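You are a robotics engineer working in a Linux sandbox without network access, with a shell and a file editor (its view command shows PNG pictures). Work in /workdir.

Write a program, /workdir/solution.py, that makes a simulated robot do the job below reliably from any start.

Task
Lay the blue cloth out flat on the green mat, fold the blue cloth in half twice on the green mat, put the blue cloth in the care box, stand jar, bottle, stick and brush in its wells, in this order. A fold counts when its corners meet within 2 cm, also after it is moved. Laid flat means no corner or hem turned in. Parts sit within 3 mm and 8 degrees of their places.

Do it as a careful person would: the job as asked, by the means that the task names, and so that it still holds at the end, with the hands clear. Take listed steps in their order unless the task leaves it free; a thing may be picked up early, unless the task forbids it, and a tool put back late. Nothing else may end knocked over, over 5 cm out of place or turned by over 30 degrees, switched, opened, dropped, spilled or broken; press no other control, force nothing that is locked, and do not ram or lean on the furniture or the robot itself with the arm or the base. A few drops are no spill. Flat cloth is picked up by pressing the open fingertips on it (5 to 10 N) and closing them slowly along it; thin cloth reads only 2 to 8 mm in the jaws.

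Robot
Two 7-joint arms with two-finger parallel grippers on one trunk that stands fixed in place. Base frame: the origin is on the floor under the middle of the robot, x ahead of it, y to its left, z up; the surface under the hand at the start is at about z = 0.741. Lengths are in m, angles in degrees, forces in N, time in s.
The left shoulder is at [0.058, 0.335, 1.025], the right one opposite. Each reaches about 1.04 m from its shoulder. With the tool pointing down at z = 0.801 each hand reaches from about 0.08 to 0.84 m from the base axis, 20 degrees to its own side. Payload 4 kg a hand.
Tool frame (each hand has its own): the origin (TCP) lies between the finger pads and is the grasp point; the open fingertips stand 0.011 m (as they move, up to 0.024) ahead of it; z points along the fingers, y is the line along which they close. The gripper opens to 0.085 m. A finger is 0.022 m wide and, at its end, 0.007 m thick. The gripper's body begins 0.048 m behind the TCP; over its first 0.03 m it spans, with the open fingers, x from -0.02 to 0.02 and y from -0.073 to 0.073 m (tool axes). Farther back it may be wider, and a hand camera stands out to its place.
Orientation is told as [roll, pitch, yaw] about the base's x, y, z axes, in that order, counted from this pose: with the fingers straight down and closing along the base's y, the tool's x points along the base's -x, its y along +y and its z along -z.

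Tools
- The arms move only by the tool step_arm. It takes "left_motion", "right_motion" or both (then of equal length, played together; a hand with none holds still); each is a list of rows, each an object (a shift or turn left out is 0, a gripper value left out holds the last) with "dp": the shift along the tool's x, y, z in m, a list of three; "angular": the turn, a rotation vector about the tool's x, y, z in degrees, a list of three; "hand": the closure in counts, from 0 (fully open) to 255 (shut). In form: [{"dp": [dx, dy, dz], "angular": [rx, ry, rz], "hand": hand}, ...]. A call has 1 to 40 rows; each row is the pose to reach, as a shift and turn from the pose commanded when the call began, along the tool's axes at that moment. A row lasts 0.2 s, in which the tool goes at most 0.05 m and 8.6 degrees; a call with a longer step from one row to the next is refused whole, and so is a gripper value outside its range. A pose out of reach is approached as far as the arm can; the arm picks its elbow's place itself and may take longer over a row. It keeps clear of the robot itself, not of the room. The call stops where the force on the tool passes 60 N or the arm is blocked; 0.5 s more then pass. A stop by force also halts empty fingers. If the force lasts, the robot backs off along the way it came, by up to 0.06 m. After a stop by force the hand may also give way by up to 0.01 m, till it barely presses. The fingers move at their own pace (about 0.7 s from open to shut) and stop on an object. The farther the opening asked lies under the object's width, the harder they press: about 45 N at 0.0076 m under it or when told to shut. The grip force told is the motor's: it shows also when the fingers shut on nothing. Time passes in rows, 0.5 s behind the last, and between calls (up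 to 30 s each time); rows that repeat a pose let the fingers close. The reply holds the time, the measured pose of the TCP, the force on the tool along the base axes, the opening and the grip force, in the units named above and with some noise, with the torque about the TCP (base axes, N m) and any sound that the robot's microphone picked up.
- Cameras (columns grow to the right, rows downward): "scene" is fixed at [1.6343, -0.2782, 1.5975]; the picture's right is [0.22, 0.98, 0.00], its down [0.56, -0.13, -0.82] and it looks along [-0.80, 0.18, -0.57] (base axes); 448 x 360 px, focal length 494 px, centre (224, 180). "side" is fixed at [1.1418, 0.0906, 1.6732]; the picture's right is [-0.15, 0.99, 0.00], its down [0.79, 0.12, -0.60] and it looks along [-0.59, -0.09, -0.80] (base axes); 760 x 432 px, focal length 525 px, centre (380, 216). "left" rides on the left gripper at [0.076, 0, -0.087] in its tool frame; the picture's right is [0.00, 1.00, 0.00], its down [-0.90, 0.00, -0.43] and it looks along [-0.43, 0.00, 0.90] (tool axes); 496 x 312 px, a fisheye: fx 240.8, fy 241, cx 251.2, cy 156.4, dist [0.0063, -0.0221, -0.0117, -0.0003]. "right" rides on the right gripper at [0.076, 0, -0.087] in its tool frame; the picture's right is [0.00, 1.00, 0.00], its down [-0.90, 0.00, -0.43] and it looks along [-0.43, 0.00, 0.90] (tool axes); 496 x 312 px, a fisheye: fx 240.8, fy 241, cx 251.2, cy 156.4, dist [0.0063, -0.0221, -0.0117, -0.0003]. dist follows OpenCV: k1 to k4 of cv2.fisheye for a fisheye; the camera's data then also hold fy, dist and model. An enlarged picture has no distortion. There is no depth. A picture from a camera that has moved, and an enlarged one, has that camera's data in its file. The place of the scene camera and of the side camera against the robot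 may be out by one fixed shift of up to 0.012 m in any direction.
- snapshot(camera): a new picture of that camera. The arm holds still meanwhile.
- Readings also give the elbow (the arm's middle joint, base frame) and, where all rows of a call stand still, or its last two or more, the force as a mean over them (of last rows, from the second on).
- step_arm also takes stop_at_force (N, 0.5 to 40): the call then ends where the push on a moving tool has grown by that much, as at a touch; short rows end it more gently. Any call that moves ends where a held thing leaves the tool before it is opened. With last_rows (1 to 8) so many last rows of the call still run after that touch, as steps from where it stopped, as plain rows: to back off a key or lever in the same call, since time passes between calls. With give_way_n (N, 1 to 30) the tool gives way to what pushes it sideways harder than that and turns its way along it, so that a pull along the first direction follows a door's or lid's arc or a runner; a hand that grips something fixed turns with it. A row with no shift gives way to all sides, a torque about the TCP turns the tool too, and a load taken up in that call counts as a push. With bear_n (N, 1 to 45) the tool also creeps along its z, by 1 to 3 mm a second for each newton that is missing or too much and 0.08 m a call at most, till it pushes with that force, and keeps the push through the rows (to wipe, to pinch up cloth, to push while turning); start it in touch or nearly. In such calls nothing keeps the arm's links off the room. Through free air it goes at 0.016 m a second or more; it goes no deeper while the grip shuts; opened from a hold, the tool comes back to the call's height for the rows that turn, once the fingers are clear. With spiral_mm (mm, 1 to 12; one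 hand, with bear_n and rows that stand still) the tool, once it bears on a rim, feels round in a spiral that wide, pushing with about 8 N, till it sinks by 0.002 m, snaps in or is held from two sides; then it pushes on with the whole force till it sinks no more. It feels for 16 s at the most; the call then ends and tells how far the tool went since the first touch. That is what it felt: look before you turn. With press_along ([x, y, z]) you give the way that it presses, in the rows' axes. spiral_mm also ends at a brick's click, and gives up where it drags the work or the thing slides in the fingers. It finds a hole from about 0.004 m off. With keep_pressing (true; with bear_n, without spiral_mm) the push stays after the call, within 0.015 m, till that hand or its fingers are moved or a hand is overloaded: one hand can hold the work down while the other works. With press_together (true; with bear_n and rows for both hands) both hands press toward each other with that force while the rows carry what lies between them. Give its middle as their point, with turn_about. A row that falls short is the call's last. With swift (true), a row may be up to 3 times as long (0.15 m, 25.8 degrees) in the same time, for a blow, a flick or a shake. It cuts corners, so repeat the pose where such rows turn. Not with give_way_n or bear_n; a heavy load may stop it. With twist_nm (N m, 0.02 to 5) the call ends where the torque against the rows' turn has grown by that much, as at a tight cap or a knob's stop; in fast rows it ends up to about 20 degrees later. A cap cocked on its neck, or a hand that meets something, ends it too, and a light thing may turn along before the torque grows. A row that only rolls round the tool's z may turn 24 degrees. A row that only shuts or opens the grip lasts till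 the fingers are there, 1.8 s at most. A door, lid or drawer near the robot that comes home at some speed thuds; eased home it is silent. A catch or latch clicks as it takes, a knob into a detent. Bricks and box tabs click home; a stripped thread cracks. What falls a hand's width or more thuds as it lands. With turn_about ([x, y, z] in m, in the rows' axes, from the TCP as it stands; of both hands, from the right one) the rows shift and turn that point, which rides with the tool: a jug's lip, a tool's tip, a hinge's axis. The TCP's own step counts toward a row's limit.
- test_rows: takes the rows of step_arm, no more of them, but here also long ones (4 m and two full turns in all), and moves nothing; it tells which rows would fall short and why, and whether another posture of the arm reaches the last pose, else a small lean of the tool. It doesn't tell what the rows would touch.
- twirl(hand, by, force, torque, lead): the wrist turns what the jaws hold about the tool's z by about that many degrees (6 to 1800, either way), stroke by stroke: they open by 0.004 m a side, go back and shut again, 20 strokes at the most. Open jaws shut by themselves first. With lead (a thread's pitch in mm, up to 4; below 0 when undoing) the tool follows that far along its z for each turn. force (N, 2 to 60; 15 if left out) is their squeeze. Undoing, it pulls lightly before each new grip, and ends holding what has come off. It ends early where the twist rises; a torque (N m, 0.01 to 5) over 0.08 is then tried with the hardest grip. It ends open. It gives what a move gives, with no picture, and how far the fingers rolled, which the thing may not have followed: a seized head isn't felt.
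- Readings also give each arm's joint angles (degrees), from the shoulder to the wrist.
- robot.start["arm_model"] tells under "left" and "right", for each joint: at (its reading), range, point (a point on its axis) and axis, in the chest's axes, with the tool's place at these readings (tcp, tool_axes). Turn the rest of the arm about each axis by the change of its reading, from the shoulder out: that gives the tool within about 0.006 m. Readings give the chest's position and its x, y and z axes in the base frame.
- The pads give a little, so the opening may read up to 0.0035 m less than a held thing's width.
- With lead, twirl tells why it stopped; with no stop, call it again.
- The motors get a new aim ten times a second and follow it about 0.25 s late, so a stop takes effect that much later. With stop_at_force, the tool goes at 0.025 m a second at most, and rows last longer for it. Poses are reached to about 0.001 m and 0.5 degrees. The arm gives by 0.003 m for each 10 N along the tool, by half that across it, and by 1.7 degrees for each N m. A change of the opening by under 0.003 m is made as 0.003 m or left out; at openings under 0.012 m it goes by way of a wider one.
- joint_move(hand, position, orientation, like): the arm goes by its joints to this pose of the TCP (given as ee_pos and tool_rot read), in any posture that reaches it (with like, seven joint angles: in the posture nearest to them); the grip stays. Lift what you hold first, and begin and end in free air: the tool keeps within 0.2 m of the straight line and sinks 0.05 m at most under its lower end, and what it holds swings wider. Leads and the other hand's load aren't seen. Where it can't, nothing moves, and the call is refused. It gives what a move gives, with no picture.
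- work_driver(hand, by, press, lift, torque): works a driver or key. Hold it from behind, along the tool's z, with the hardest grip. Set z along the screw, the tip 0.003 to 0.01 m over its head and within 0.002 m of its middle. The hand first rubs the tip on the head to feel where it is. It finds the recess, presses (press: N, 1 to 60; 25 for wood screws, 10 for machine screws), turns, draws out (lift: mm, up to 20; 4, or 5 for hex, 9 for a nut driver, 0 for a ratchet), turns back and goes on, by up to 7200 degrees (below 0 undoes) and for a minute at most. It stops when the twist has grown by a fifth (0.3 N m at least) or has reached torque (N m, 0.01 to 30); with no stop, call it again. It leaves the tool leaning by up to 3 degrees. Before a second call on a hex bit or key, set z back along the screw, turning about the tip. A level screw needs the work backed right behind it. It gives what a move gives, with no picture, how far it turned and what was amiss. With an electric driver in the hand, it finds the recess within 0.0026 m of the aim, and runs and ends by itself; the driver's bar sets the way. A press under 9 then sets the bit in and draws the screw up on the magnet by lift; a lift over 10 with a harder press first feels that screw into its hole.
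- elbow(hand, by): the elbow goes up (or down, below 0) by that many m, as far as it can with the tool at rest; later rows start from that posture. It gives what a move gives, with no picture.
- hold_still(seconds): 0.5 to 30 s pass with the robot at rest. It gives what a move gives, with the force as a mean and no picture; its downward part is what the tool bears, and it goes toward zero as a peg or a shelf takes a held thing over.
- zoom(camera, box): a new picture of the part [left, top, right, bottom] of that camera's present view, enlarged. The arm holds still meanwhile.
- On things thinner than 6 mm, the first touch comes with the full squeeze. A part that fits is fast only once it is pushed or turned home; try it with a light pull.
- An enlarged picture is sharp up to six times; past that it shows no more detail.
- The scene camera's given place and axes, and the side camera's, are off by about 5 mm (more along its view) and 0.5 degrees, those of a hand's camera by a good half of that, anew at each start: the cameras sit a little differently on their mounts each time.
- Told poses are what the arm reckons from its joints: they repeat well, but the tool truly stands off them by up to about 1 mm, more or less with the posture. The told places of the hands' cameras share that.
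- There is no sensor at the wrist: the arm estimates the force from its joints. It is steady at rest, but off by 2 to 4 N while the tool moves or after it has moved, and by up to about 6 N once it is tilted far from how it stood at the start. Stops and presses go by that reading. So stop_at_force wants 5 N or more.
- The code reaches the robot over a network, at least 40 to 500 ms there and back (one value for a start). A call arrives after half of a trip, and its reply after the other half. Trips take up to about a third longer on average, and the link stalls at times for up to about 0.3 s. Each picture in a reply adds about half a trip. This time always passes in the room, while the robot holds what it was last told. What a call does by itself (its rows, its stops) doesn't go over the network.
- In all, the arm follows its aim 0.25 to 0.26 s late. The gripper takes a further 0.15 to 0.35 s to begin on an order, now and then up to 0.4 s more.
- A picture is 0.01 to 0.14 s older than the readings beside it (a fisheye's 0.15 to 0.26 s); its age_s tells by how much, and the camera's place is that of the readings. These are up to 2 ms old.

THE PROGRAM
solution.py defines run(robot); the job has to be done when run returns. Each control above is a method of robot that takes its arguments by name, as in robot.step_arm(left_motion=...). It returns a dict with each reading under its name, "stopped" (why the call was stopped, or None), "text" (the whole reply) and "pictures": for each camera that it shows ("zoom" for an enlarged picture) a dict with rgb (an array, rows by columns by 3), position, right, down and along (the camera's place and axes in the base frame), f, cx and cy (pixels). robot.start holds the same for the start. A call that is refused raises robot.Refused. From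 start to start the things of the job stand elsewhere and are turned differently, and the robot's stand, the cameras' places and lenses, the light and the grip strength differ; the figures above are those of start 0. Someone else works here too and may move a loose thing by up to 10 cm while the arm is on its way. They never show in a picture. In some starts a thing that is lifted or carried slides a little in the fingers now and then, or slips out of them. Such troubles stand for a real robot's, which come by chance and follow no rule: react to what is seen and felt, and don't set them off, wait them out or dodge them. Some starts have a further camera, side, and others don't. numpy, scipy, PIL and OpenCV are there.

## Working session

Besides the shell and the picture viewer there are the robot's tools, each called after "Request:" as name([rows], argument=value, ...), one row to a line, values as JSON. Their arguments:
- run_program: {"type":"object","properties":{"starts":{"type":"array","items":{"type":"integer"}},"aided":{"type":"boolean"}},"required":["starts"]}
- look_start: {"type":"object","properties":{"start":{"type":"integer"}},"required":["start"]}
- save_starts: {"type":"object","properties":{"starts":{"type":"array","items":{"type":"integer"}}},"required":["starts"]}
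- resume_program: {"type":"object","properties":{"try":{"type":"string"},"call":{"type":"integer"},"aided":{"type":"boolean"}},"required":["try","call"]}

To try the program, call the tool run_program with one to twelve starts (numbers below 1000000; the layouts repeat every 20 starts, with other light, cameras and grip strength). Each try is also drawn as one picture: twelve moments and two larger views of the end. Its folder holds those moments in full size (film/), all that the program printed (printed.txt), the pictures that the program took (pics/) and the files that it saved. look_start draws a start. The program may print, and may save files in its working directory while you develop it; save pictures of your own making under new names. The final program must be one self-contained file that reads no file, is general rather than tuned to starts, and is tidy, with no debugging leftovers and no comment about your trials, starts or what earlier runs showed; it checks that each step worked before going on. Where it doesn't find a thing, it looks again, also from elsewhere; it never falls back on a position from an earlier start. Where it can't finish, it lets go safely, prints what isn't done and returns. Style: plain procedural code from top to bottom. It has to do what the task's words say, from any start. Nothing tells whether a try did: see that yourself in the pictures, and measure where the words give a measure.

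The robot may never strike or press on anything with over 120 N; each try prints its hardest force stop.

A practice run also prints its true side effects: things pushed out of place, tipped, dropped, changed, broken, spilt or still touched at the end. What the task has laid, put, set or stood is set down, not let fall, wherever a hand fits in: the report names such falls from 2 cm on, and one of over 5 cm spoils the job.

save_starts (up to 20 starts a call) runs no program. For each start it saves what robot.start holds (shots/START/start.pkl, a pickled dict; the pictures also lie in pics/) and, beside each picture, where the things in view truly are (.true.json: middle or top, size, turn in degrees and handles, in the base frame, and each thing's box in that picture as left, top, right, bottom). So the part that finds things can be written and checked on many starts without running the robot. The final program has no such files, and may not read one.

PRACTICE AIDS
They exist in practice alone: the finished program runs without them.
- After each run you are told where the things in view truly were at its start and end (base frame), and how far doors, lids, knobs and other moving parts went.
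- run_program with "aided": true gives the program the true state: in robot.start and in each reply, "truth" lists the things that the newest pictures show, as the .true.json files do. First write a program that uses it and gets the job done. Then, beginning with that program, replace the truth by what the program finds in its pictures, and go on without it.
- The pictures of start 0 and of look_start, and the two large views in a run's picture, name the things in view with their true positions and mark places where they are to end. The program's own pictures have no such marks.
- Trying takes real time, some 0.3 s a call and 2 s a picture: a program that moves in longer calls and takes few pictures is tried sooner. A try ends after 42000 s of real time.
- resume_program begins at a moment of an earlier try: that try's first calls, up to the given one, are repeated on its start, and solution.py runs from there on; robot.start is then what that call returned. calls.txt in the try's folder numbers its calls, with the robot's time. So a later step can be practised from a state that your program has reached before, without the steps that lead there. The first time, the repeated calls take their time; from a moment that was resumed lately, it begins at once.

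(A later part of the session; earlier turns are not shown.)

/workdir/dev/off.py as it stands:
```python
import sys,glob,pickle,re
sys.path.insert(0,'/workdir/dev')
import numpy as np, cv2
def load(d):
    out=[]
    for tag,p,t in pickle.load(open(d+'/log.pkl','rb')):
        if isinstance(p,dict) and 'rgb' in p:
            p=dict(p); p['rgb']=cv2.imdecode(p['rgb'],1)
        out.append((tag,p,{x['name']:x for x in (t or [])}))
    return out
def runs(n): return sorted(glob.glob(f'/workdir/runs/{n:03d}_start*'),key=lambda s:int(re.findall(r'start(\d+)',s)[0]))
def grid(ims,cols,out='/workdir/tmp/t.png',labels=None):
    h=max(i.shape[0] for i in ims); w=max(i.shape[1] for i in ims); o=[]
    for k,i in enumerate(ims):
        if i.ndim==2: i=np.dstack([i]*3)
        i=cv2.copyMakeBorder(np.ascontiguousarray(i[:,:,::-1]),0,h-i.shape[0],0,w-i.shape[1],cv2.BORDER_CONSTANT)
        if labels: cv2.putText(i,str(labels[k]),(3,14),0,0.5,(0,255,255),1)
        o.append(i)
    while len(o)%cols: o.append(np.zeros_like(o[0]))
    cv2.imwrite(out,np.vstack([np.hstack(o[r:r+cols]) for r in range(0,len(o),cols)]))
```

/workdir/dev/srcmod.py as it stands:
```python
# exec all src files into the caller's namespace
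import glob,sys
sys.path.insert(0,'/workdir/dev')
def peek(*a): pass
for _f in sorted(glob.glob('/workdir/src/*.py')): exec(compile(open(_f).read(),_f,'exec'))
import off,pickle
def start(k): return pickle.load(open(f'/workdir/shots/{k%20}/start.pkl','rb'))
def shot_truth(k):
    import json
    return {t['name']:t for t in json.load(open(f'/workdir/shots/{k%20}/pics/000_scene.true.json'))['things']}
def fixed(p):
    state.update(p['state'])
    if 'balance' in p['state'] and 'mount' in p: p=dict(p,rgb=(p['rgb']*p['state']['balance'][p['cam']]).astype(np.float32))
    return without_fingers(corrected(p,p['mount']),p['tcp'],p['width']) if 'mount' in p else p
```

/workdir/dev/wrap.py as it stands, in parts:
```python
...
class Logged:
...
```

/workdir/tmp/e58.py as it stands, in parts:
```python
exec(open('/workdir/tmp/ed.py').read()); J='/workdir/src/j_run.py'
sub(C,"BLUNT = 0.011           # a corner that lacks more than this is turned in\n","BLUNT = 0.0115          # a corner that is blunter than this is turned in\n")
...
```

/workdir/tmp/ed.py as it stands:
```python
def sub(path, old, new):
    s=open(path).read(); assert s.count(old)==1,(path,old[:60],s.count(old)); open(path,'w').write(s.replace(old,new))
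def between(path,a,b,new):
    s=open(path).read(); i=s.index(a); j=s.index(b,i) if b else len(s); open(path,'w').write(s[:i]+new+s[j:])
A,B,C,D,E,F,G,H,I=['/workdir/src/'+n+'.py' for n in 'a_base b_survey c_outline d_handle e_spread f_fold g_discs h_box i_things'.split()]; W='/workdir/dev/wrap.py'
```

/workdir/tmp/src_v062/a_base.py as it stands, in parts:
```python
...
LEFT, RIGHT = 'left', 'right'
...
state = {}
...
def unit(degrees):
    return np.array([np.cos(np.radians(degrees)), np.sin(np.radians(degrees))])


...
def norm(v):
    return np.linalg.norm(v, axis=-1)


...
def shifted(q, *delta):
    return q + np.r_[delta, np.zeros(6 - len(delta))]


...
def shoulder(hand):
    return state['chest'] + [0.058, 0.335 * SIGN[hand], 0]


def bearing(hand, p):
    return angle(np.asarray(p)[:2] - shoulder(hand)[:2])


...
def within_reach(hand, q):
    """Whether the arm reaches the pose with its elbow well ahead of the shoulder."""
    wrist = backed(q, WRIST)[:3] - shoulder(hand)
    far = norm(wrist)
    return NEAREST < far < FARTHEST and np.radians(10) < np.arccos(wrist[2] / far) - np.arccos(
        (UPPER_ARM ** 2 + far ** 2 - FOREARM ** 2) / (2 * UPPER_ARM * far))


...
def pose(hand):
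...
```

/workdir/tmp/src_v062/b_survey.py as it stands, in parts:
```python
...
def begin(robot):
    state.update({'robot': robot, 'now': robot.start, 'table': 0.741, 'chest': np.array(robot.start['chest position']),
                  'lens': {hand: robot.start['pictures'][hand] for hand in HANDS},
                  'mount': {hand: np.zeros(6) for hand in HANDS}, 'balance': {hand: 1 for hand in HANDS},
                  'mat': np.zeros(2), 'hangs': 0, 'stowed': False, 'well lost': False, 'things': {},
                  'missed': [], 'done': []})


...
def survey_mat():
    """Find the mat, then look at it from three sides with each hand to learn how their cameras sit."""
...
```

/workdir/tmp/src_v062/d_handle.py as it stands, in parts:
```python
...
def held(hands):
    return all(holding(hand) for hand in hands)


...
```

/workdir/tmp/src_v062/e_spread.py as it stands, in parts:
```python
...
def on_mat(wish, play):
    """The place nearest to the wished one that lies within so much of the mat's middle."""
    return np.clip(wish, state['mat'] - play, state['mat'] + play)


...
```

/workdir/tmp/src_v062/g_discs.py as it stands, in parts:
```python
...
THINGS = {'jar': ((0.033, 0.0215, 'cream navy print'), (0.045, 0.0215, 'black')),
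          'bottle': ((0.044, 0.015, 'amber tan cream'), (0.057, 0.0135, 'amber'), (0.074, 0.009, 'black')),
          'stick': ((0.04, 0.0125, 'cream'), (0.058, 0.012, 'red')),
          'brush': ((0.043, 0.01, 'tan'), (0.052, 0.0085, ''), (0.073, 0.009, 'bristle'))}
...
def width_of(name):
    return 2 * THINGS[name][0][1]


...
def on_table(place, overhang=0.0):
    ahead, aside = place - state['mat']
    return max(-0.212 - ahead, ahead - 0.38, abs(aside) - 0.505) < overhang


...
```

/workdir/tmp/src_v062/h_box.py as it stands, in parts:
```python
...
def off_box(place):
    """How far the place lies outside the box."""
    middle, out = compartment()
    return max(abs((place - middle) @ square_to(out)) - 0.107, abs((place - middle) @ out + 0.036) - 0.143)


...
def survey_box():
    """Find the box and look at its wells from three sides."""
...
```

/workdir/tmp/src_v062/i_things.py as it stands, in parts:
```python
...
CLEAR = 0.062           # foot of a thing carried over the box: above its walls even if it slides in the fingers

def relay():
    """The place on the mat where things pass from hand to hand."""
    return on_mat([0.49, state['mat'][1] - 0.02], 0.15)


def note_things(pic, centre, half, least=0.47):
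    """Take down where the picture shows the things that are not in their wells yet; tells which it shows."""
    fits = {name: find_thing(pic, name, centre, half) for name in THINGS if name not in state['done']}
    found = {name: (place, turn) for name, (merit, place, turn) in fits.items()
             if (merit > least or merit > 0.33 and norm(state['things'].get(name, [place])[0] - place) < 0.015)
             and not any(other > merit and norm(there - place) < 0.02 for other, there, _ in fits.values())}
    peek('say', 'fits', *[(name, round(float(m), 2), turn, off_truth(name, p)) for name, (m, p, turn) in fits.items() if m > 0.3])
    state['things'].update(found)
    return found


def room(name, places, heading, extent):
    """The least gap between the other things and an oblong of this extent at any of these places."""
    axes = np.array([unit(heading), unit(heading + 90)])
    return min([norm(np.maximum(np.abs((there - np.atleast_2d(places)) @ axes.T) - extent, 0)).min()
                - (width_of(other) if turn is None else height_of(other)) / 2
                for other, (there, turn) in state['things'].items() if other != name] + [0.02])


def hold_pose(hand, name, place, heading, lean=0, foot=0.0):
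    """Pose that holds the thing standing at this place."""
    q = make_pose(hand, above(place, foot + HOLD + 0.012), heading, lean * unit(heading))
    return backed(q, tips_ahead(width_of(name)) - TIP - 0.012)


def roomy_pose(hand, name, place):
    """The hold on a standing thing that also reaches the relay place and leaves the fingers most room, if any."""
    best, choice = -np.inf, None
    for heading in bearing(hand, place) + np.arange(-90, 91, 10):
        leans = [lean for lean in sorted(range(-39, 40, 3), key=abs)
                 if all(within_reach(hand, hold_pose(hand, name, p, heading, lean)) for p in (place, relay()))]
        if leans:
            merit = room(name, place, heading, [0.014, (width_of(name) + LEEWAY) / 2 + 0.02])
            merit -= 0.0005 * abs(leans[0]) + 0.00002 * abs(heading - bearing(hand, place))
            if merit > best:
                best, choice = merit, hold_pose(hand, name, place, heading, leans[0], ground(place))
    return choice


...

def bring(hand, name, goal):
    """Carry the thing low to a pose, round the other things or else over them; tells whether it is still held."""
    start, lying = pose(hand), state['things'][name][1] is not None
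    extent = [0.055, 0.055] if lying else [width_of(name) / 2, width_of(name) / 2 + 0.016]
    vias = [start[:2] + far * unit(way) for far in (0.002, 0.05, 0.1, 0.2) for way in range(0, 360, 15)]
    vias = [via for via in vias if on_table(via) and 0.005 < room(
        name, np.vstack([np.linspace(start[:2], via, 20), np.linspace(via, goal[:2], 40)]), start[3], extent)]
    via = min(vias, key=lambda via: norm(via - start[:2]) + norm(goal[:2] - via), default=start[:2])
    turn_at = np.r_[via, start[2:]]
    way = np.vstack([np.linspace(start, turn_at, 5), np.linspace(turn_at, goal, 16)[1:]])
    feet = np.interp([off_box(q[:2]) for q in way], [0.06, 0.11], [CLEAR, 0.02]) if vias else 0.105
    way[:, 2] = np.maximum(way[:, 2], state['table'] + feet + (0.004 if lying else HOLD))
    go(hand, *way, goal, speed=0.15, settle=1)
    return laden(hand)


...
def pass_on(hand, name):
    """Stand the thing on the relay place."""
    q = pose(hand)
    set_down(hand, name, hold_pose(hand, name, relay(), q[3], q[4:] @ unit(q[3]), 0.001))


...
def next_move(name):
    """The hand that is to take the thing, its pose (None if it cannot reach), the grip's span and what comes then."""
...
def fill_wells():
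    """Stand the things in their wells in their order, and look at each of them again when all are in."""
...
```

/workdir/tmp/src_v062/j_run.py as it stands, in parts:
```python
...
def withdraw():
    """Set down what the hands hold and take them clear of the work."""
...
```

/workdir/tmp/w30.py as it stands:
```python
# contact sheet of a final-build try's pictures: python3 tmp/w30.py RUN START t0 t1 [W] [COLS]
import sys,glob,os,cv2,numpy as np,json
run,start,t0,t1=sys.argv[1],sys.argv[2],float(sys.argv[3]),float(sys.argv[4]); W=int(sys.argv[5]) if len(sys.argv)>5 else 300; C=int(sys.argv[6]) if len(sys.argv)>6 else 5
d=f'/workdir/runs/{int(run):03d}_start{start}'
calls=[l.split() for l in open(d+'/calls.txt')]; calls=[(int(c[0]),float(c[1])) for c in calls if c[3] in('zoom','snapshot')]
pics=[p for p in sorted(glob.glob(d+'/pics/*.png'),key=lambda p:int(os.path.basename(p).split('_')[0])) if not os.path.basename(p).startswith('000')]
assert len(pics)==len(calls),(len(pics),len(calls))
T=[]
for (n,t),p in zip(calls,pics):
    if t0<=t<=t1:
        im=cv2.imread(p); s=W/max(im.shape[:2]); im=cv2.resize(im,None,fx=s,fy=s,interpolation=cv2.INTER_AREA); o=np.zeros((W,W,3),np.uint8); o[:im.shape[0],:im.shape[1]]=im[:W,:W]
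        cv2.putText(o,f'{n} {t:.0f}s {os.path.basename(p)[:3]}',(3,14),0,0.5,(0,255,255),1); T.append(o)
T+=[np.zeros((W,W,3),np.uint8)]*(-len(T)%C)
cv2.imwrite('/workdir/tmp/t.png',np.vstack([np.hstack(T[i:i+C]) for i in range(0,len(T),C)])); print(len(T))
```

View /workdir/tmp/t.png

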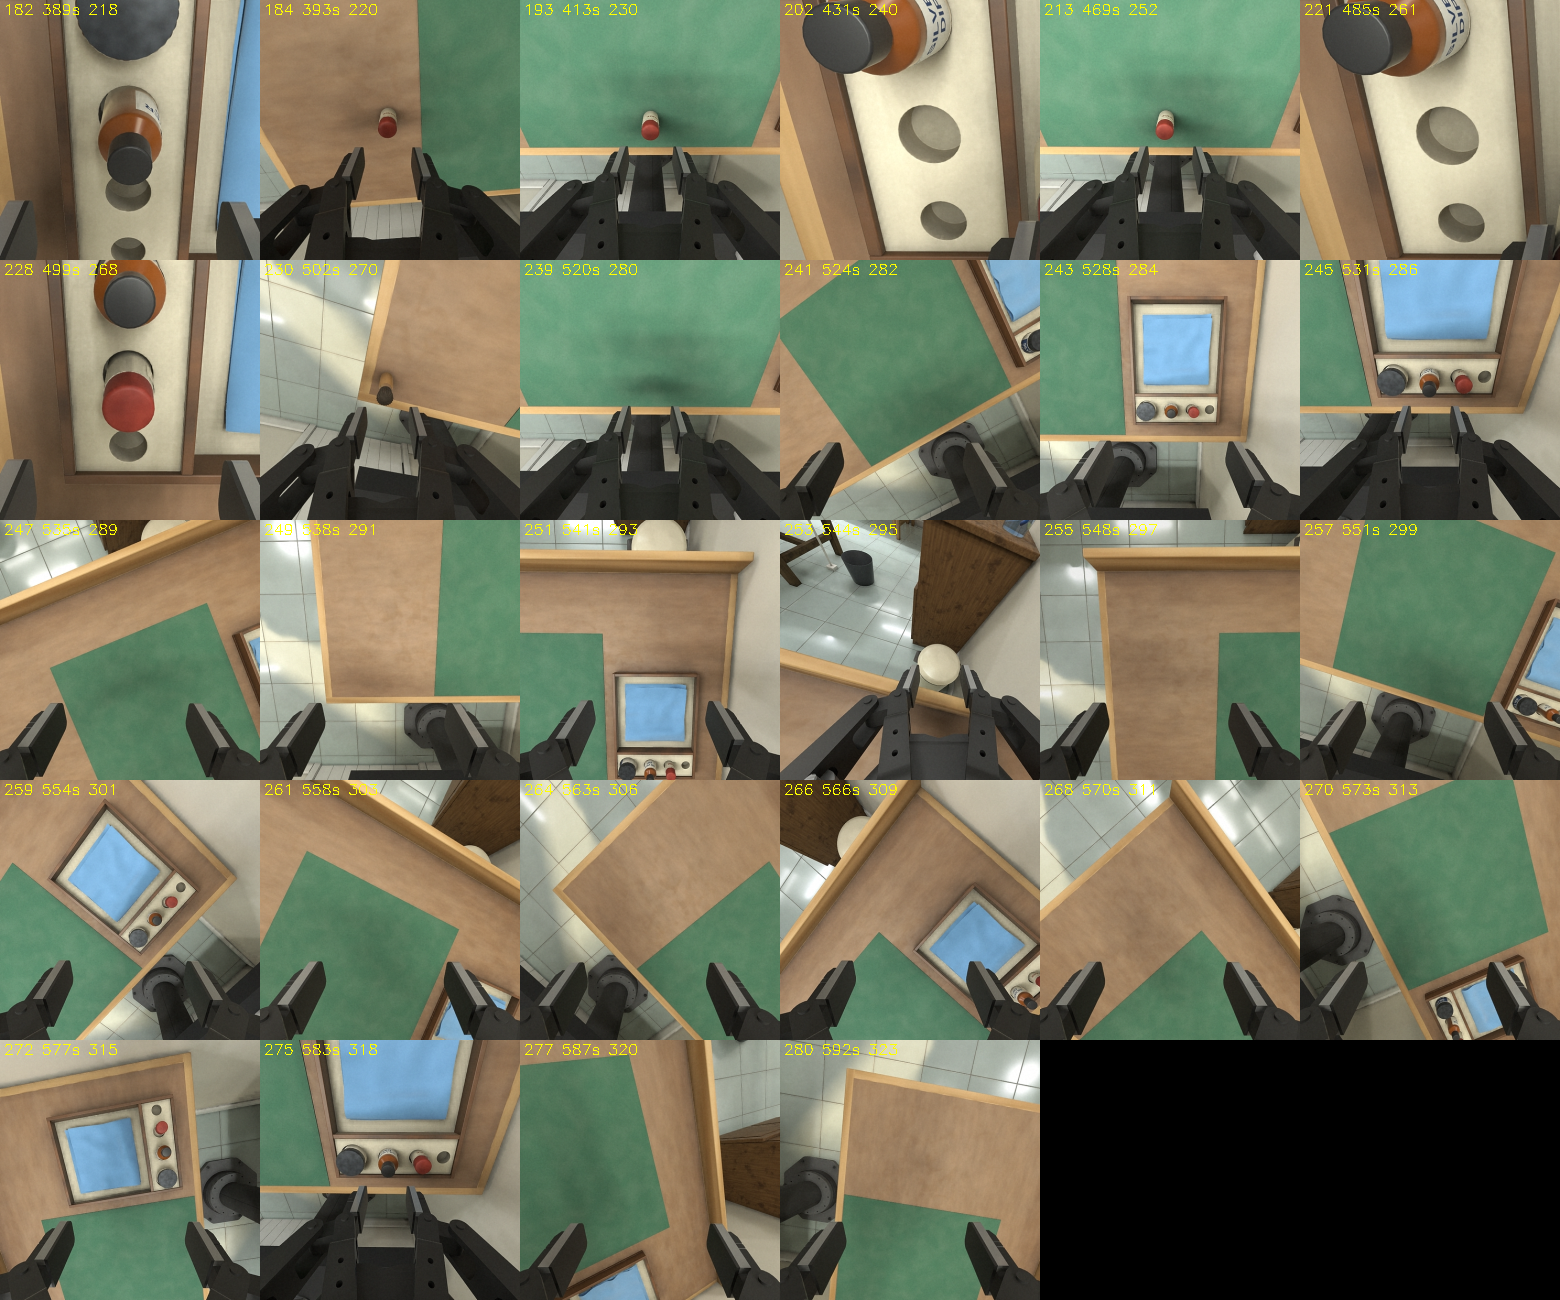

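View /workdir/runs/062_start259/film.png

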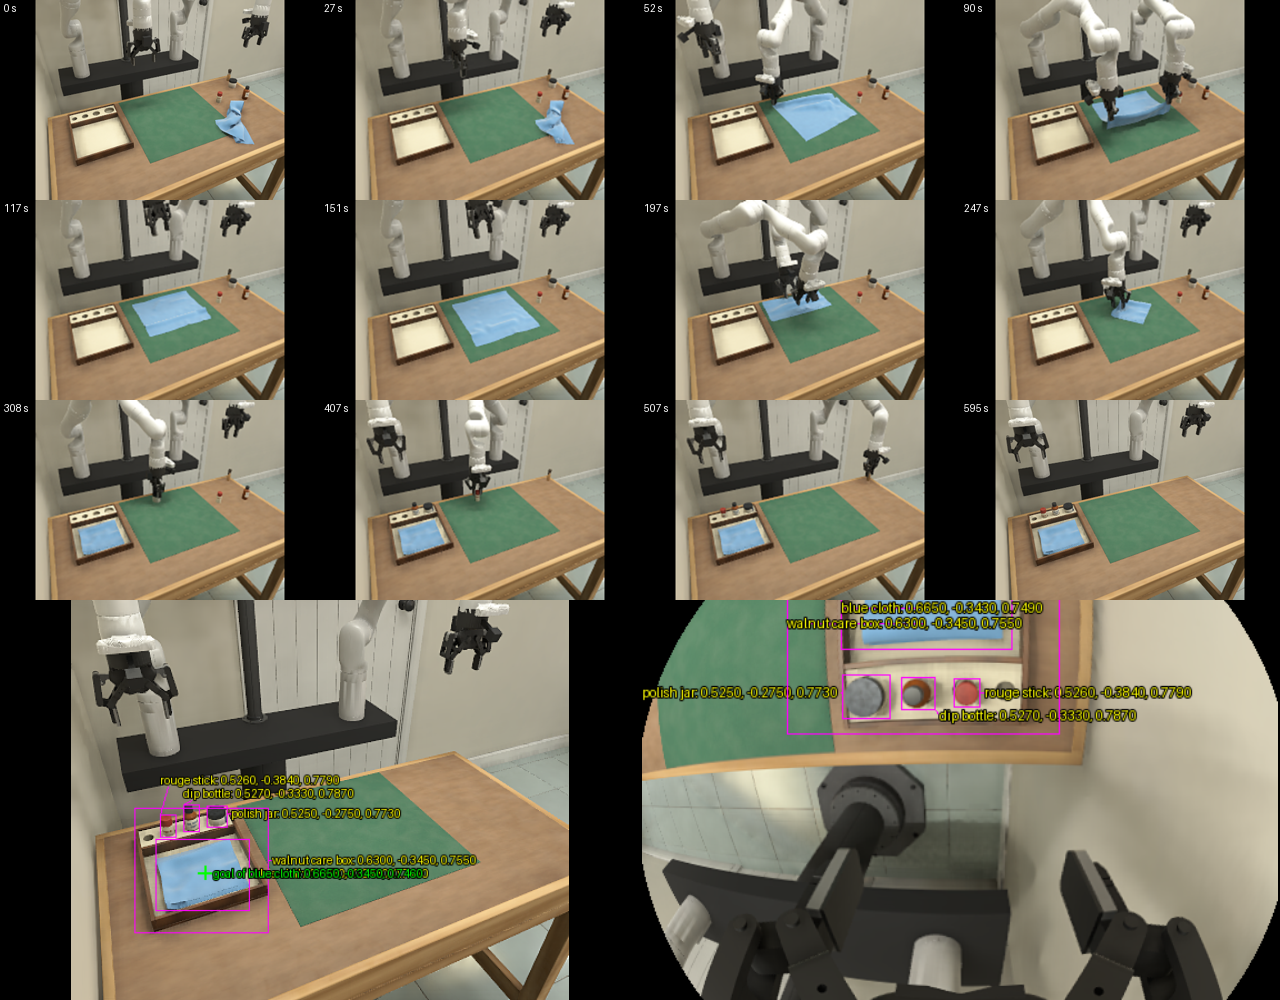

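```bash
cd /workdir && grep -n "on_table" src/*.py; sed -n 59,171p src/g_discs.py; python3 - <<'E'
exec(open('/workdir/dev/srcmod.py').read())
for k in range(20):
    t=shot_truth(k); m=np.array(t['green mat']['top'][:2])
    print(k,m,[np.round((np.array(t[n]['centre'][:2])-m),2).tolist() for n in ('polish jar','dip bottle','rouge stick','dusting brush') if n in t])
E
```

```text
src/g_discs.py:89:def on_table(place, overhang=0.0):
src/g_discs.py:97:    return (on_table(low, 0.03) or on_table(high)) and all(
src/g_discs.py:132:            if on_table(place, -0.002 * (turn is None)):
src/i_things.py:88:    vias = [via for via in vias if on_table(via) and 0.005 < room(

def sketch(eye, name, middle, axis, origin, size):
    """The bands of a thing, numbered from 1, as they fall on the table when seen from the eye."""
    across = along(np.cross(axis, [0.01, 0, 1]))
    circle = unit(np.arange(0, 360, 22.5)).T @ [across, np.cross(axis, across)]
    ends = np.r_[0, [band[0] for band in THINGS[name]]] - height_of(name) / 2
    labels = np.zeros((size, size), np.uint8)
    for k in sorted(range(len(ends) - 1), key=lambda k: -norm(middle + axis * ends[k] - eye)):
        points = np.vstack([middle + axis * end + THINGS[name][k][1] * circle for end in ends[k:k + 2]])
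        cells = (fall_on(eye, points - eye, state['table']) - origin) / CELL
        cv2.fillConvexPoly(labels, cv2.convexHull(np.round(cells[:, ::-1]).astype(np.int32)), k + 1)
    return labels


def agreement(maps, labels, play):
    """For each small shift of a sketch, how well each band's colour fills it and keeps within it."""
    x, y, columns, rows = cv2.boundingRect(cv2.dilate(labels[play:-play, play:-play], np.ones((7, 7))))
    labels = labels[y + play:y + play + rows, x + play:x + play + columns]
    total, weights = 0, 1e-6
    for k, fit in maps.items():
        inner = (labels == k).astype(np.float32)
        outer = cv2.dilate(inner, np.ones((7, 7))) * (labels == 0)
        if inner.sum() > 20:
            pattern = inner / inner.sum() - (1 if k == max(maps) else 0.6) * outer / max(outer.sum(), 1)
            merit = cv2.matchTemplate(fit[y:y + rows + 2 * play, x:x + columns + 2 * play], pattern, cv2.TM_CCORR)
            total = total + np.sqrt(inner.sum()) * np.log(np.maximum(merit, 0) + 0.1)
            weights += np.sqrt(inner.sum())
    return np.exp(total / weights) - 0.1


def on_table(place, overhang=0.0):
    ahead, aside = place - state['mat']
    return max(-0.212 - ahead, ahead - 0.38, abs(aside) - 0.505) < overhang


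def could_be_thing(eye, ray):
    """Whether the ray passes low over the table, and not into an empty well."""
    low, rim, high = (fall_on(eye, ray, state['table'] + z) for z in (0, WELL_TOP, 0.07))
    return (on_table(low, 0.03) or on_table(high)) and all(
        norm(rim - place) > WELLS[name] for name, place in state['wells'].items() if name not in state['done'])


def doubt(name, place, turn):
    """How much it counts against a fit that the fingers have missed the thing in just that attitude."""
    misses = [there for other, there, lying in state['missed'] if other == name and (lying is None) == (turn is None)]
    return 0.08 * min(sum(norm(there - place) < 0.012 for there in misses), 2)


def find_thing(pic, name, centre, half):
    """The best fit of this thing to the picture: its merit, its middle, and its direction if it lies, else None."""
    eye, reach, play = pic['position'], 90, 8
    places = grid(centre, half + reach * CELL, CELL)
    maps = band_maps(plan(pic, places), name)
    size = min(THINGS[name][-1][1], 0.014) / CELL
    blobs = cv2.GaussianBlur(maps[len(THINGS[name])], (0, 0), 0.6 * size)
    blobs -= cv2.GaussianBlur(blobs, (0, 0), 2 * size)
    peaks = np.argwhere((blobs > 0.15) & (blobs == ndimage.maximum_filter(blobs, 21)))
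    peaks = [peak for peak in map(tuple, peaks) if np.abs(places[peak] - centre).max() < half - CELL
             and could_be_thing(eye, above(places[peak]) - eye)]
    peaks = sorted(peaks, key=lambda peak: -blobs[peak])[:5]
    fits = []
    for turn in (None, *range(0, 360, 10)):
        axis = np.array([0, 0, 1.0] if turn is None else [*unit(turn), 0])
        head, tall = axis * (height_of(name) / 2 - 0.006), height_of(name) if turn is None else width_of(name)
        for row, column in peaks:
            ray = above(places[row, column]) - eye
            z = ground(fall_on(eye, ray, state['table'] + WELL_TOP)) + tall / 2
            middle = above(fall_on(eye, ray, state['table'] + z + head[2]) - head[:2], z)
            labels = sketch(eye, name, middle, axis, places[row - reach, column - reach], 2 * reach + 1)
            window = np.s_[row - reach:row + reach + 1, column - reach:column + reach + 1]
            merit = agreement({k: fit[window] for k, fit in maps.items()}, labels, play) - 0.03 * (turn is not None)
            shift = (np.array(np.unravel_index(merit.argmax(), merit.shape)) - play) * CELL
            place = middle[:2] + shift * (eye[2] - middle[2]) / (eye[2] - state['table'])
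            if on_table(place, -0.002 * (turn is None)):
                fits.append((merit.max(), place, turn))
    return max(fits, key=lambda fit: fit[0] - doubt(name, *fit[1:]), default=(0, centre, None))


def ring(image, radius, count=12):
    """For each cell of a plan view, the values at so many points on a circle round it."""
    return np.array([cv2.warpAffine(image, np.array([[1, 0, -dy], [0, 1, -dx]]), image.shape[1::-1])
                     for dx, dy in unit(np.arange(count) * 360 / count).T * radius / CELL])


def find_well(pic, name, centre, half):
    """Where the picture shows this thing's empty well; None if nowhere."""
    places = grid(centre, half, CELL)
    image = cv2.GaussianBlur(tints(plan(pic, places, WELL_TOP)), (0, 0), 0.5)
    inner, outer = ring(image, WELLS[name] - 0.0015), ring(image, WELLS[name] + 0.0015)
    score = np.sort(np.minimum(outer - inner, 0.5)[..., 2], 0)[1:9].mean(0)
    for band in (inner, outer):
        score -= np.maximum(norm(band.mean(0)[..., :2] - [0.12, 0.29]) - 0.25, 0)
    return places[np.unravel_index(score.argmax(), score.shape)] if score.max() >= 0.25 else None


def rim_rays(pic, centre, radius, height):
    """Rays to the points at which the picture shows the edge of the disc that lies about there."""
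    outward = unit(np.arange(0, 360, 7.5)).T
    radii = radius + np.linspace(-0.003, 0.003, 41)
    strips = plan(pic, centre + outward[:, None] * radii[:, None], height)
    slope = norm(ndimage.gaussian_filter(strips, (0.7, 3, 0), order=(0, 1, 0), mode=('wrap', 'nearest', 'nearest')))
    weight = np.maximum(slope - 0.6 * slope.max(1, keepdims=True), 1e-9)
    edge = centre + outward * (weight @ radii / weight.sum(1))[:, None]
    return np.array([above(point, height) for point in edge]) - pic['position']


def centred(pic, centre, radius, height):
    """The exact middle of the disc that lies about there."""
    for _ in range(2):
        points = fall_on(pic['position'], rim_rays(pic, centre, radius, height), state['table'] + height)
        centre = least_squares(lambda x: norm(points - x[:2]) - x[2], [*centre, radius], loss='cauchy',
                               f_scale=0.0003, x_scale=0.001).x[:2]
    return centre
0 [0.61 0.  ] [[-0.1, 0.23], [-0.09, 0.35], [-0.2, 0.46], [-0.09, 0.28]]
1 [0.61 0.05] [[-0.09, 0.31], [0.05, 0.44], [-0.15, 0.45], [-0.1, 0.37]]
2 [ 0.56 -0.1 ] [[-0.05, 0.29], [-0.16, 0.44], [-0.06, 0.34], [-0.11, 0.33]]
3 [ 0.56 -0.05] [[-0.14, 0.43], [-0.03, 0.43], [-0.12, 0.28], [-0.18, 0.29]]
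4 [ 0.61 -0.1 ] [[-0.09, 0.44], [-0.16, 0.29], [-0.18, 0.37], [-0.05, 0.3]]
5 [ 0.51 -0.1 ] [[-0.11, 0.27], [-0.16, 0.33], [0.03, 0.41], [-0.18, 0.39]]
6 [ 0.56 -0.1 ] [[-0.18, 0.3], [-0.17, 0.36], [-0.01, 0.25], [0.03, 0.44]]
7 [ 0.61 -0.05] [[-0.15, 0.33], [-0.0, 0.41], [0.06, 0.42], [-0.04, 0.35]]
8 [ 0.51 -0.15] [[-0.18, 0.39], [-0.1, 0.4], [-0.13, 0.26], [-0.16, 0.3]]
9 [ 0.61 -0.15] [[-0.09, 0.27], [-0.13, 0.41], [-0.18, 0.3], [0.02, 0.39]]
10 [ 0.71 -0.1 ] [[-0.04, 0.43], [-0.17, 0.46], [-0.11, 0.38], [-0.11, 0.26]]
11 [ 0.56 -0.05] [[-0.15, 0.38], [-0.13, 0.26], [0.01, 0.28], [-0.16, 0.32]]
12 [0.61 0.  ] [[-0.12, 0.26], [-0.13, 0.44], [-0.18, 0.35], [-0.1, 0.33]]
13 [0.61 0.  ] [[0.08, 0.39], [-0.04, 0.26], [-0.12, 0.29], [-0.16, 0.44]]
14 [ 0.66 -0.1 ] [[-0.17, 0.34], [-0.07, 0.27], [0.07, 0.38], [-0.16, 0.26]]
15 [0.51 0.  ] [[-0.14, 0.42], [-0.04, 0.31], [-0.2, 0.35], [-0.19, 0.24]]
16 [ 0.51 -0.05] [[-0.06, 0.34], [-0.01, 0.27], [-0.02, 0.4], [-0.15, 0.37]]
17 [0.51 0.  ] [[-0.07, 0.3], [-0.14, 0.44], [-0.18, 0.32], [-0.05, 0.39]]
18 [ 0.56 -0.1 ] [[-0.04, 0.42], [-0.03, 0.26], [-0.11, 0.37], [-0.18, 0.29]]
19 [0.66 0.  ] [[-0.11, 0.43], [0.02, 0.41], [-0.01, 0.26], [-0.18, 0.46]]
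```

```bash
cd /workdir && cat dev/u17.py; echo ------; cat dev/u18.py; python3 - <<'E'
exec(open('/workdir/tmp/ed.py').read())
between(G,'def on_table(place','def could_be_thing','''def from_edge(places):
    """How far these places lie inside the table's edges."""
    ahead, aside = (places - state['mat']).T
    return np.min([ahead + 0.212, 0.38 - ahead, 0.505 - abs(aside)], axis=0)


''')
sub(G,"(on_table(low, 0.03) or on_table(high))","(from_edge(low) > -0.03 or from_edge(high) > 0)")
sub(G,"if on_table(place, -0.002 * (turn is None)):","if from_edge(place) > 0.002 * (turn is None):")
between(I,'def relay():','def note_things','''def relay():
    """The place on the mat, well off the table's edge, where things pass from hand to hand."""
    place = on_mat([0.49, state['mat'][1] - 0.02], 0.09)
    return place - max(norm(place - shoulder(RIGHT)[:2]) - 0.595, 0) * unit(bearing(RIGHT, place))


''')
between(I,'def bring(hand','    feet = np.interp','''def hazard(way):
    """The length of a way, of which the parts near the table's edges count many times."""
    return norm(np.diff(way[:, :2], axis=0)) @ (1 + 50 * np.maximum(0.14 - from_edge(way[1:, :2]), 0))


def bring(hand, name, goal):
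    """Carry the thing low to a pose, round the other things or else over them; tells whether it is still held."""
    start, lying = pose(hand), state['things'][name][1] is not None
    extent = [0.055, 0.055] if lying else [width_of(name) / 2, width_of(name) / 2 + 0.016]
    vias = [shifted(start, *(far * unit(way))) for far in (0.002, 0.05, 0.1, 0.15, 0.2) for way in range(0, 360, 15)]
    ways = [np.vstack([np.linspace(start, via, 14), np.linspace(via, goal, 30)[1:]]) for via in vias
            if from_edge(via[:2]) > 0 and within_reach(hand, via)]
    ways = [way for way in ways if room(name, way[:, :2], start[3], extent) > 0.005]
    way = min(ways, key=hazard, default=np.linspace(start, goal, 30))
''')
sub(I,"if vias else 0.105","if ways else 0.105")
E
grep -n "def hazard" -A24 src/i_things.py
```

```text
# items only; the thing is made to hang low at its first try, and once the box is pushed
_elb=raise_elbows; SLID=set()
def raise_elbows(hands):
    if sys._getframe(1).f_code.co_name=='put_in_well':
        name=sys._getframe(1).f_locals['name']; k=list(THINGS).index(name)
        if name not in SLID and (k+which())%2==0:
            SLID.add(name); d=[0.008,0.021,0.018,0.022][k]; peek('say','FORCED',name,d)
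            set_grip([RIGHT],width_of(name)+0.01); go(RIGHT,shifted(pose(RIGHT),0,0,d),speed=0.05,settle=1); set_grip([RIGHT],0)
    _elb(hands)
_stand=stand_in_well
def stand_in_well(name):
    if which()%3==0 and name==list(THINGS)[1+which()//3%3] and 'box' not in SLID:
        SLID.add('box'); middle,out=compartment(); way=square_to(out); peek('say','PUSH',name)
        q=reaching(RIGHT,above(middle-0.02*out+0.085*way,0.016),angle(out)+90)
        travel({RIGHT:raised(RIGHT,q,0.1)},{RIGHT:0.0}); go(RIGHT,q,speed=0.08); go(RIGHT,shifted(q,*(0.055*way)),speed=0.04); go(RIGHT,shifted(q,*(0.045*way)),shifted(q,*(0.045*way),0.12),speed=0.08)
    _stand(name)
def job():
    survey_mat(); survey_box(); fill_wells()
def run(robot):
    begin(Logged(robot))
    try: job()
    except Trouble as e: print(e)
    except Exception as e:
        import traceback; print('CRASH',state['now']['time'],traceback.format_exc()[-300:])
    withdraw(); print('done',state['done'])
------
# items only; one thing is first laid in the compartment against a wall
BOX_FLOOR=0.002
_put=put_in_well; LAID=set()
def put_in_well_(hand,name):
    _put(hand,name)
_reach=reach_over
def lay_at_wall(name):
    k=which(); middle,out=compartment(); way=square_to(out)
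    # take it standing from the relay place, swing it down, regrip across, carry it to the wall
    for _ in range(4):
        hand,q,action=_reach(name)
        if hand==RIGHT and action==put_in_well and norm(q[:2]-relay())<0.03: break
        if take(hand,name,q): pass_on(hand,name)
        release(hand,name); state['things'][name]=backed(pose(hand),-0.065)[:2],None
    place=state['things'][name][0]; head=bearing(RIGHT,place)+90
    q=np.r_[above(place,LOW),head,(SLANT-90)*unit(head)]
    travel({RIGHT:backed(q,0.08)},{RIGHT:width_of(name)+0.02},settle=1); go(RIGHT,q,speed=0.05); set_grip([RIGHT],0)
    end=np.r_[above(q,PAD),head,SLANT*unit(head)]
    go(RIGHT,shifted(q,0,0,0.03),shifted(end,0,0,0.04),shifted(end,0,0,0.012),speed=0.1); go(RIGHT,end,speed=0.02,stop_at_force=5); release(RIGHT,name)
    state['things'][name]=place-0.02*unit(head),head+180
    global next_move
    _next=next_move
    next_move=lambda name:(RIGHT,*lying_grip(RIGHT,name),turn_round) if state['things'][name][1] is not None else _next(name)
    hand,q,action=_reach(name); next_move=_next
    if not take(hand,name,q): print('setup failed'); release(hand,name); return
    wall=unit(angle(out)+[0,90,-90,180][k%4]); turn=angle(wall)+90+[0,0,30,-45,60][k%5]
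    d=abs(unit(turn)@wall)*height_of(name)/2+abs(unit(turn+90)@wall)*width_of(name)/2
    goal=middle+wall*(0.1-d-0.016)+square_to(wall)*0.02; head=20+wrap(2*(turn-20))/2
    g=make_pose(RIGHT,above(goal,0.009),head)
    go(RIGHT,shifted(pose(RIGHT),0,0,0.07),shifted(g,0,0,0.07),speed=0.12); raise_elbows([RIGHT]); go(RIGHT,g,speed=0.04,stop_at_force=8)
    set_grip([RIGHT],width_of(name)+0.006); lift([RIGHT],0.08)
    p=make_pose(RIGHT,above(goal-wall*(d+0.022),0.011),20+wrap(2*(angle(wall)+90-20))/2)
    travel({RIGHT:shifted(p,0,0,0.06)},{RIGHT:0.0},height=0.06); go(RIGHT,p,speed=0.05); go(RIGHT,shifted(p,*(wall*0.028)),speed=0.008,settle=3); go(RIGHT,shifted(p,*(wall*0.02)),shifted(p,*(wall*0.02),0.08),speed=0.05)
    state['things'][name]=goal,None; peek('say','LAID',name,wall,turn,off_truth(name,goal))
_grip=lying_grip
def lying_grip(hand,name):
    q,span=_grip(hand,name); peek('say','lying grip',name,span,float(off_walls(q[:2],q[3],span)),q); return q,span
def job():
    survey_mat(); survey_box(); check_box()
    names=list(THINGS); last=names[(which()//4+which())%4]
    for name in names:
        if name==last:
            lay_at_wall(name); stand_in_well(name); break
        if name=='jar': stand_in_well(name)
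def run(robot):
    begin(Logged(robot))
    try: job()
    except Trouble as e: print(e)
    except Exception as e:
        import traceback; print('CRASH',state['now']['time'],traceback.format_exc()[-400:])
    withdraw(); print('done',state['done'])
84:def hazard(way):
85-    """The length of a way, of which the parts near the table's edges count many times."""
86-    return norm(np.diff(way[:, :2], axis=0)) @ (1 + 50 * np.maximum(0.14 - from_edge(way[1:, :2]), 0))
87-
88-
89-def bring(hand, name, goal):
90-    """Carry the thing low to a pose, round the other things or else over them; tells whether it is still held."""
91-    start, lying = pose(hand), state['things'][name][1] is not None
92-    extent = [0.055, 0.055] if lying else [width_of(name) / 2, width_of(name) / 2 + 0.016]
93-    vias = [shifted(start, *(far * unit(way))) for far in (0.002, 0.05, 0.1, 0.15, 0.2) for way in range(0, 360, 15)]
94-    ways = [np.vstack([np.linspace(start, via, 14), np.linspace(via, goal, 30)[1:]]) for via in vias
95-            if from_edge(via[:2]) > 0 and within_reach(hand, via)]
96-    ways = [way for way in ways if room(name, way[:, :2], start[3], extent) > 0.005]
97-    way = min(ways, key=hazard, default=np.linspace(start, goal, 30))
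98-    feet = np.interp([off_box(q[:2]) for q in way], [0.06, 0.11], [CLEAR, 0.02]) if ways else 0.105
99-    way[:, 2] = np.maximum(way[:, 2], state['table'] + feet + (0.004 if lying else HOLD))
100-    go(hand, *way, goal, speed=0.15, settle=1)
101-    return laden(hand)
102-
103-
104-def set_down(hand, name, q):
105-    if bring(hand, name, shifted(q, 0, 0, 0.04)):
106-        go(hand, shifted(q, 0, 0, -0.002), speed=0.015, stop_at_force=6)
107-
108-
```

```bash
cd /workdir && python3 - <<'E'
exec(open('/workdir/tmp/ed.py').read())
sub(I,'''    ways = [way for way in ways if room(name, way[:, :2], start[3], extent) > 0.005]
    way = min(ways, key=hazard, default=np.linspace(start, goal, 30))
''','''    gaps = [room(name, way[:, :2], start[3], extent) for way in ways]
    ways = {hazard(way) - 12 * gap: way for way, gap in zip(ways, gaps) if gap > 0.005}
    way = ways[min(ways)] if ways else np.linspace(start, goal, 30)
''')
E
cat > tmp/w54.py <<'E'
exec(open('/workdir/dev/srcmod.py').read())
import time
N=dict(zip(THINGS,('polish jar','dip bottle','rouge stick','dusting brush'))); ims=[]
for k in range(20):
    t=shot_truth(k); m=np.array(t['green mat']['top'][:2])
    state.update(mat=m,table=0.74,chest=np.array([0,0,1.025]),things={n:(np.array(t[v]['centre'][:2]),None) for n,v in N.items()},done=[],wells={n:m+[-0.134,-0.345+d] for n,d in zip(THINGS,(0.071,0.0125,-0.037,-0.082))})
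    im=np.full((300,330,3),255,np.uint8); P=lambda p:(int((0.52-(p[1]-m[1]))*500)+5,int(290-(p[0]-m[0]+0.212)*500))
    cv2.rectangle(im,P(m+[-0.212,0.505]),P(m+[0.38,-0.505]),(0,0,0),1); cv2.rectangle(im,P(m-0.21),P(m+0.21),(0,160,0),1)
    for n,c in zip(THINGS,((200,0,0),(0,120,255),(0,0,255),(0,120,0))):
        p=state['things'][n][0]; hand,q,_,act=next_move(n); cv2.circle(im,P(p),int(width_of(n)*250),c,-1)
        pose=lambda h:q; W=[]; go=lambda h,*w,**k:W.append(np.array(w)); laden=lambda h:False
        t0=time.time(); pass_on(hand,n); dt=time.time()-t0
        w=W[0]; cv2.polylines(im,[np.array([P(x) for x in w])],False,c,1)
        if w[:,2].max()>0.85 or not all(within_reach(hand,x) for x in w): print(k,n,hand,'high',w[:,2].max(),sum(not within_reach(hand,x) for x in w))
        del state['things'][n]
    r=relay(); state['things']={'jar':(r,None)}; a=next_move('jar')[3].__name__
    ok=[]
    for d in (-10,0,10):
        for s in (90,-90):
            state['things']={'brush':(r,bearing(RIGHT,r)+s+d)}; ok.append(next_move('brush')[3].__name__[0])
    cv2.putText(im,f'{k} {np.round(r,2)} {a} {"".join(ok)}',(3,14),0,0.4,(0,0,0),1); ims.append(im)
print(dt)
cv2.imwrite('/workdir/tmp/t.png',np.vstack([np.hstack(ims[i:i+5]) for i in range(0,20,5)]))
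E
python3 tmp/w54.py
```

```text
8 jar left high 0.876 0
10 jar left high 0.8096596798809244 3
10 bottle left high 0.8112175419551415 2
10 stick left high 0.8113506925597754 3
10 brush left high 0.8114838431644094 3
14 brush right high 0.8114666666666668 1
0.007521152496337891
```

View /workdir/tmp/t.png

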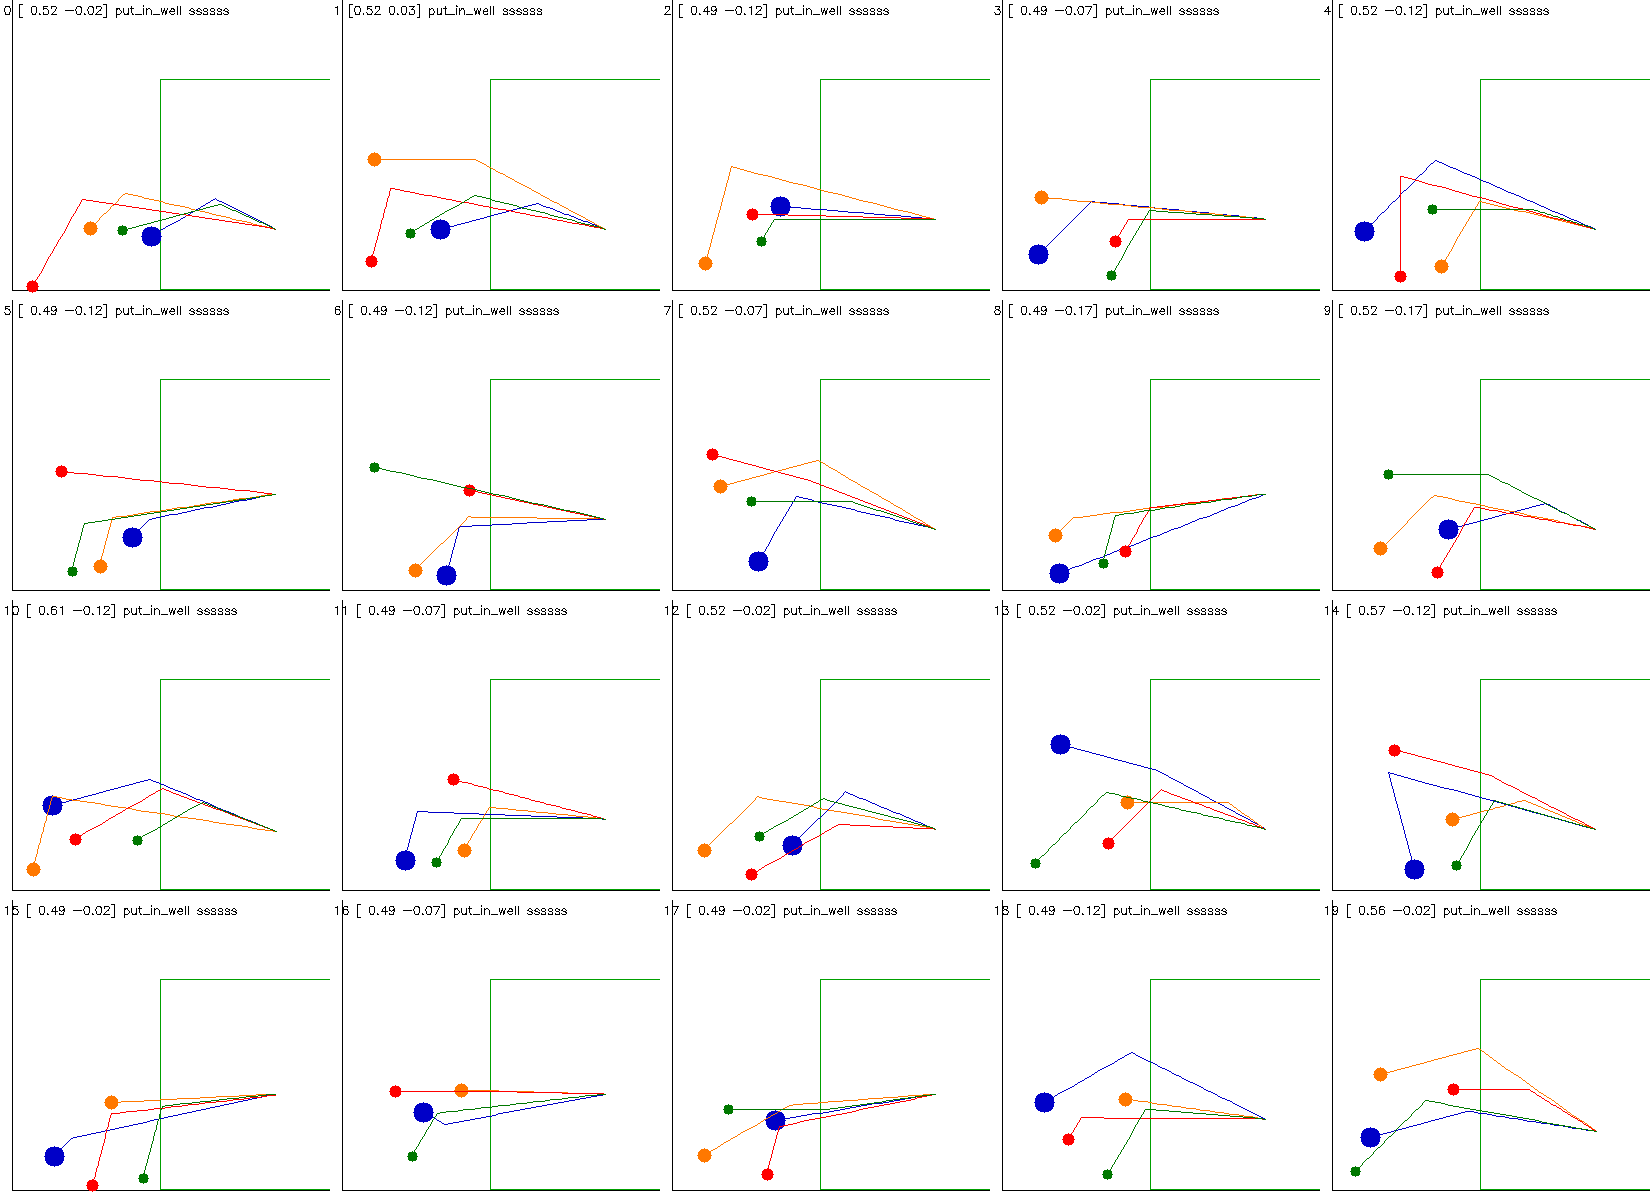

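```bash
cd /workdir && python3 - <<'E'
exec(open('/workdir/tmp/ed.py').read())
between(I,'    vias = [shifted(start','    way[:, 2] = np.maximum','''    vias = [shifted(start, *(far * unit(way))) for far in (0.002, 0.05, 0.1, 0.15, 0.2) for way in range(0, 360, 6)]
    ways = [np.vstack([np.linspace(start, via, 14), np.linspace(via, goal, 30)[1:]]) for via in vias
            if from_edge(via[:2]) > 0 and within_reach(hand, via)]
    free = [way for way in ways if room(name, way[:, :2], start[3], extent) > 0.005]
    way = min(free or ways, key=lambda way: hazard(way) - 12 * room(name, way[:, :2], start[3], extent),
              default=np.linspace(start, goal, 30))
    feet = np.interp([off_box(q[:2]) for q in way], [0.06, 0.11], [CLEAR, 0.02]) if free else 0.105
''')
sub(I,'''                 if all(within_reach(hand, hold_pose(hand, name, p, heading, lean)) for p in (place, relay()))]
''','''                 if all(within_reach(hand, hold_pose(hand, name, there, heading, lean, foot))
                        for there, foot in ((place, 0), (relay(), 0.04)))]
''')
E
python3 tmp/w54.py; cat > dev/u19.py <<'E'
# items only
def job():
    survey_mat(); survey_box(); fill_wells()
def run(robot):
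    begin(Logged(robot))
    try: job()
    except Trouble as e: print(e)
    except Exception as e:
        import traceback; print('CRASH',state['now']['time'],traceback.format_exc()[-300:])
    withdraw(); print('done',state['done'])
E
ls dev/u1[0-9].py; head -20 dev/u16.py; python3 tmp/w30.py 62 252 0 1130 130 12
```

```text
6 bottle right high 0.8112 1
8 jar left high 0.876 0
14 brush right high 0.8114666666666668 1
0.021931886672973633
dev/u10.py
dev/u11.py
dev/u12.py
dev/u13.py
dev/u14.py
dev/u15.py
dev/u16.py
dev/u17.py
dev/u18.py
dev/u19.py
PATIENCE=520; FORCE=True
def ABORT(): return DEV['round']==0
def job():
    survey_mat(); find_cloth()
    for attempt in range(2):
        DEV['round']=attempt
        cloth=spread_cloth(doubled=attempt>0); peek('say','FLAT',cloth_truth())
        cloth,good=make_double(cloth,0.002*attempt); peek('say','DOUBLE',good)
        if good: cloth,good=make_quarter(cloth,0.002*attempt); peek('say','QUARTER',good)
def run(robot):
    begin(Logged(robot))
    try: job()
    except Trouble as e: print(e)
    except Exception as e:
        import traceback; print('CRASH',state['now']['time'],traceback.format_exc()[-300:])
84
```

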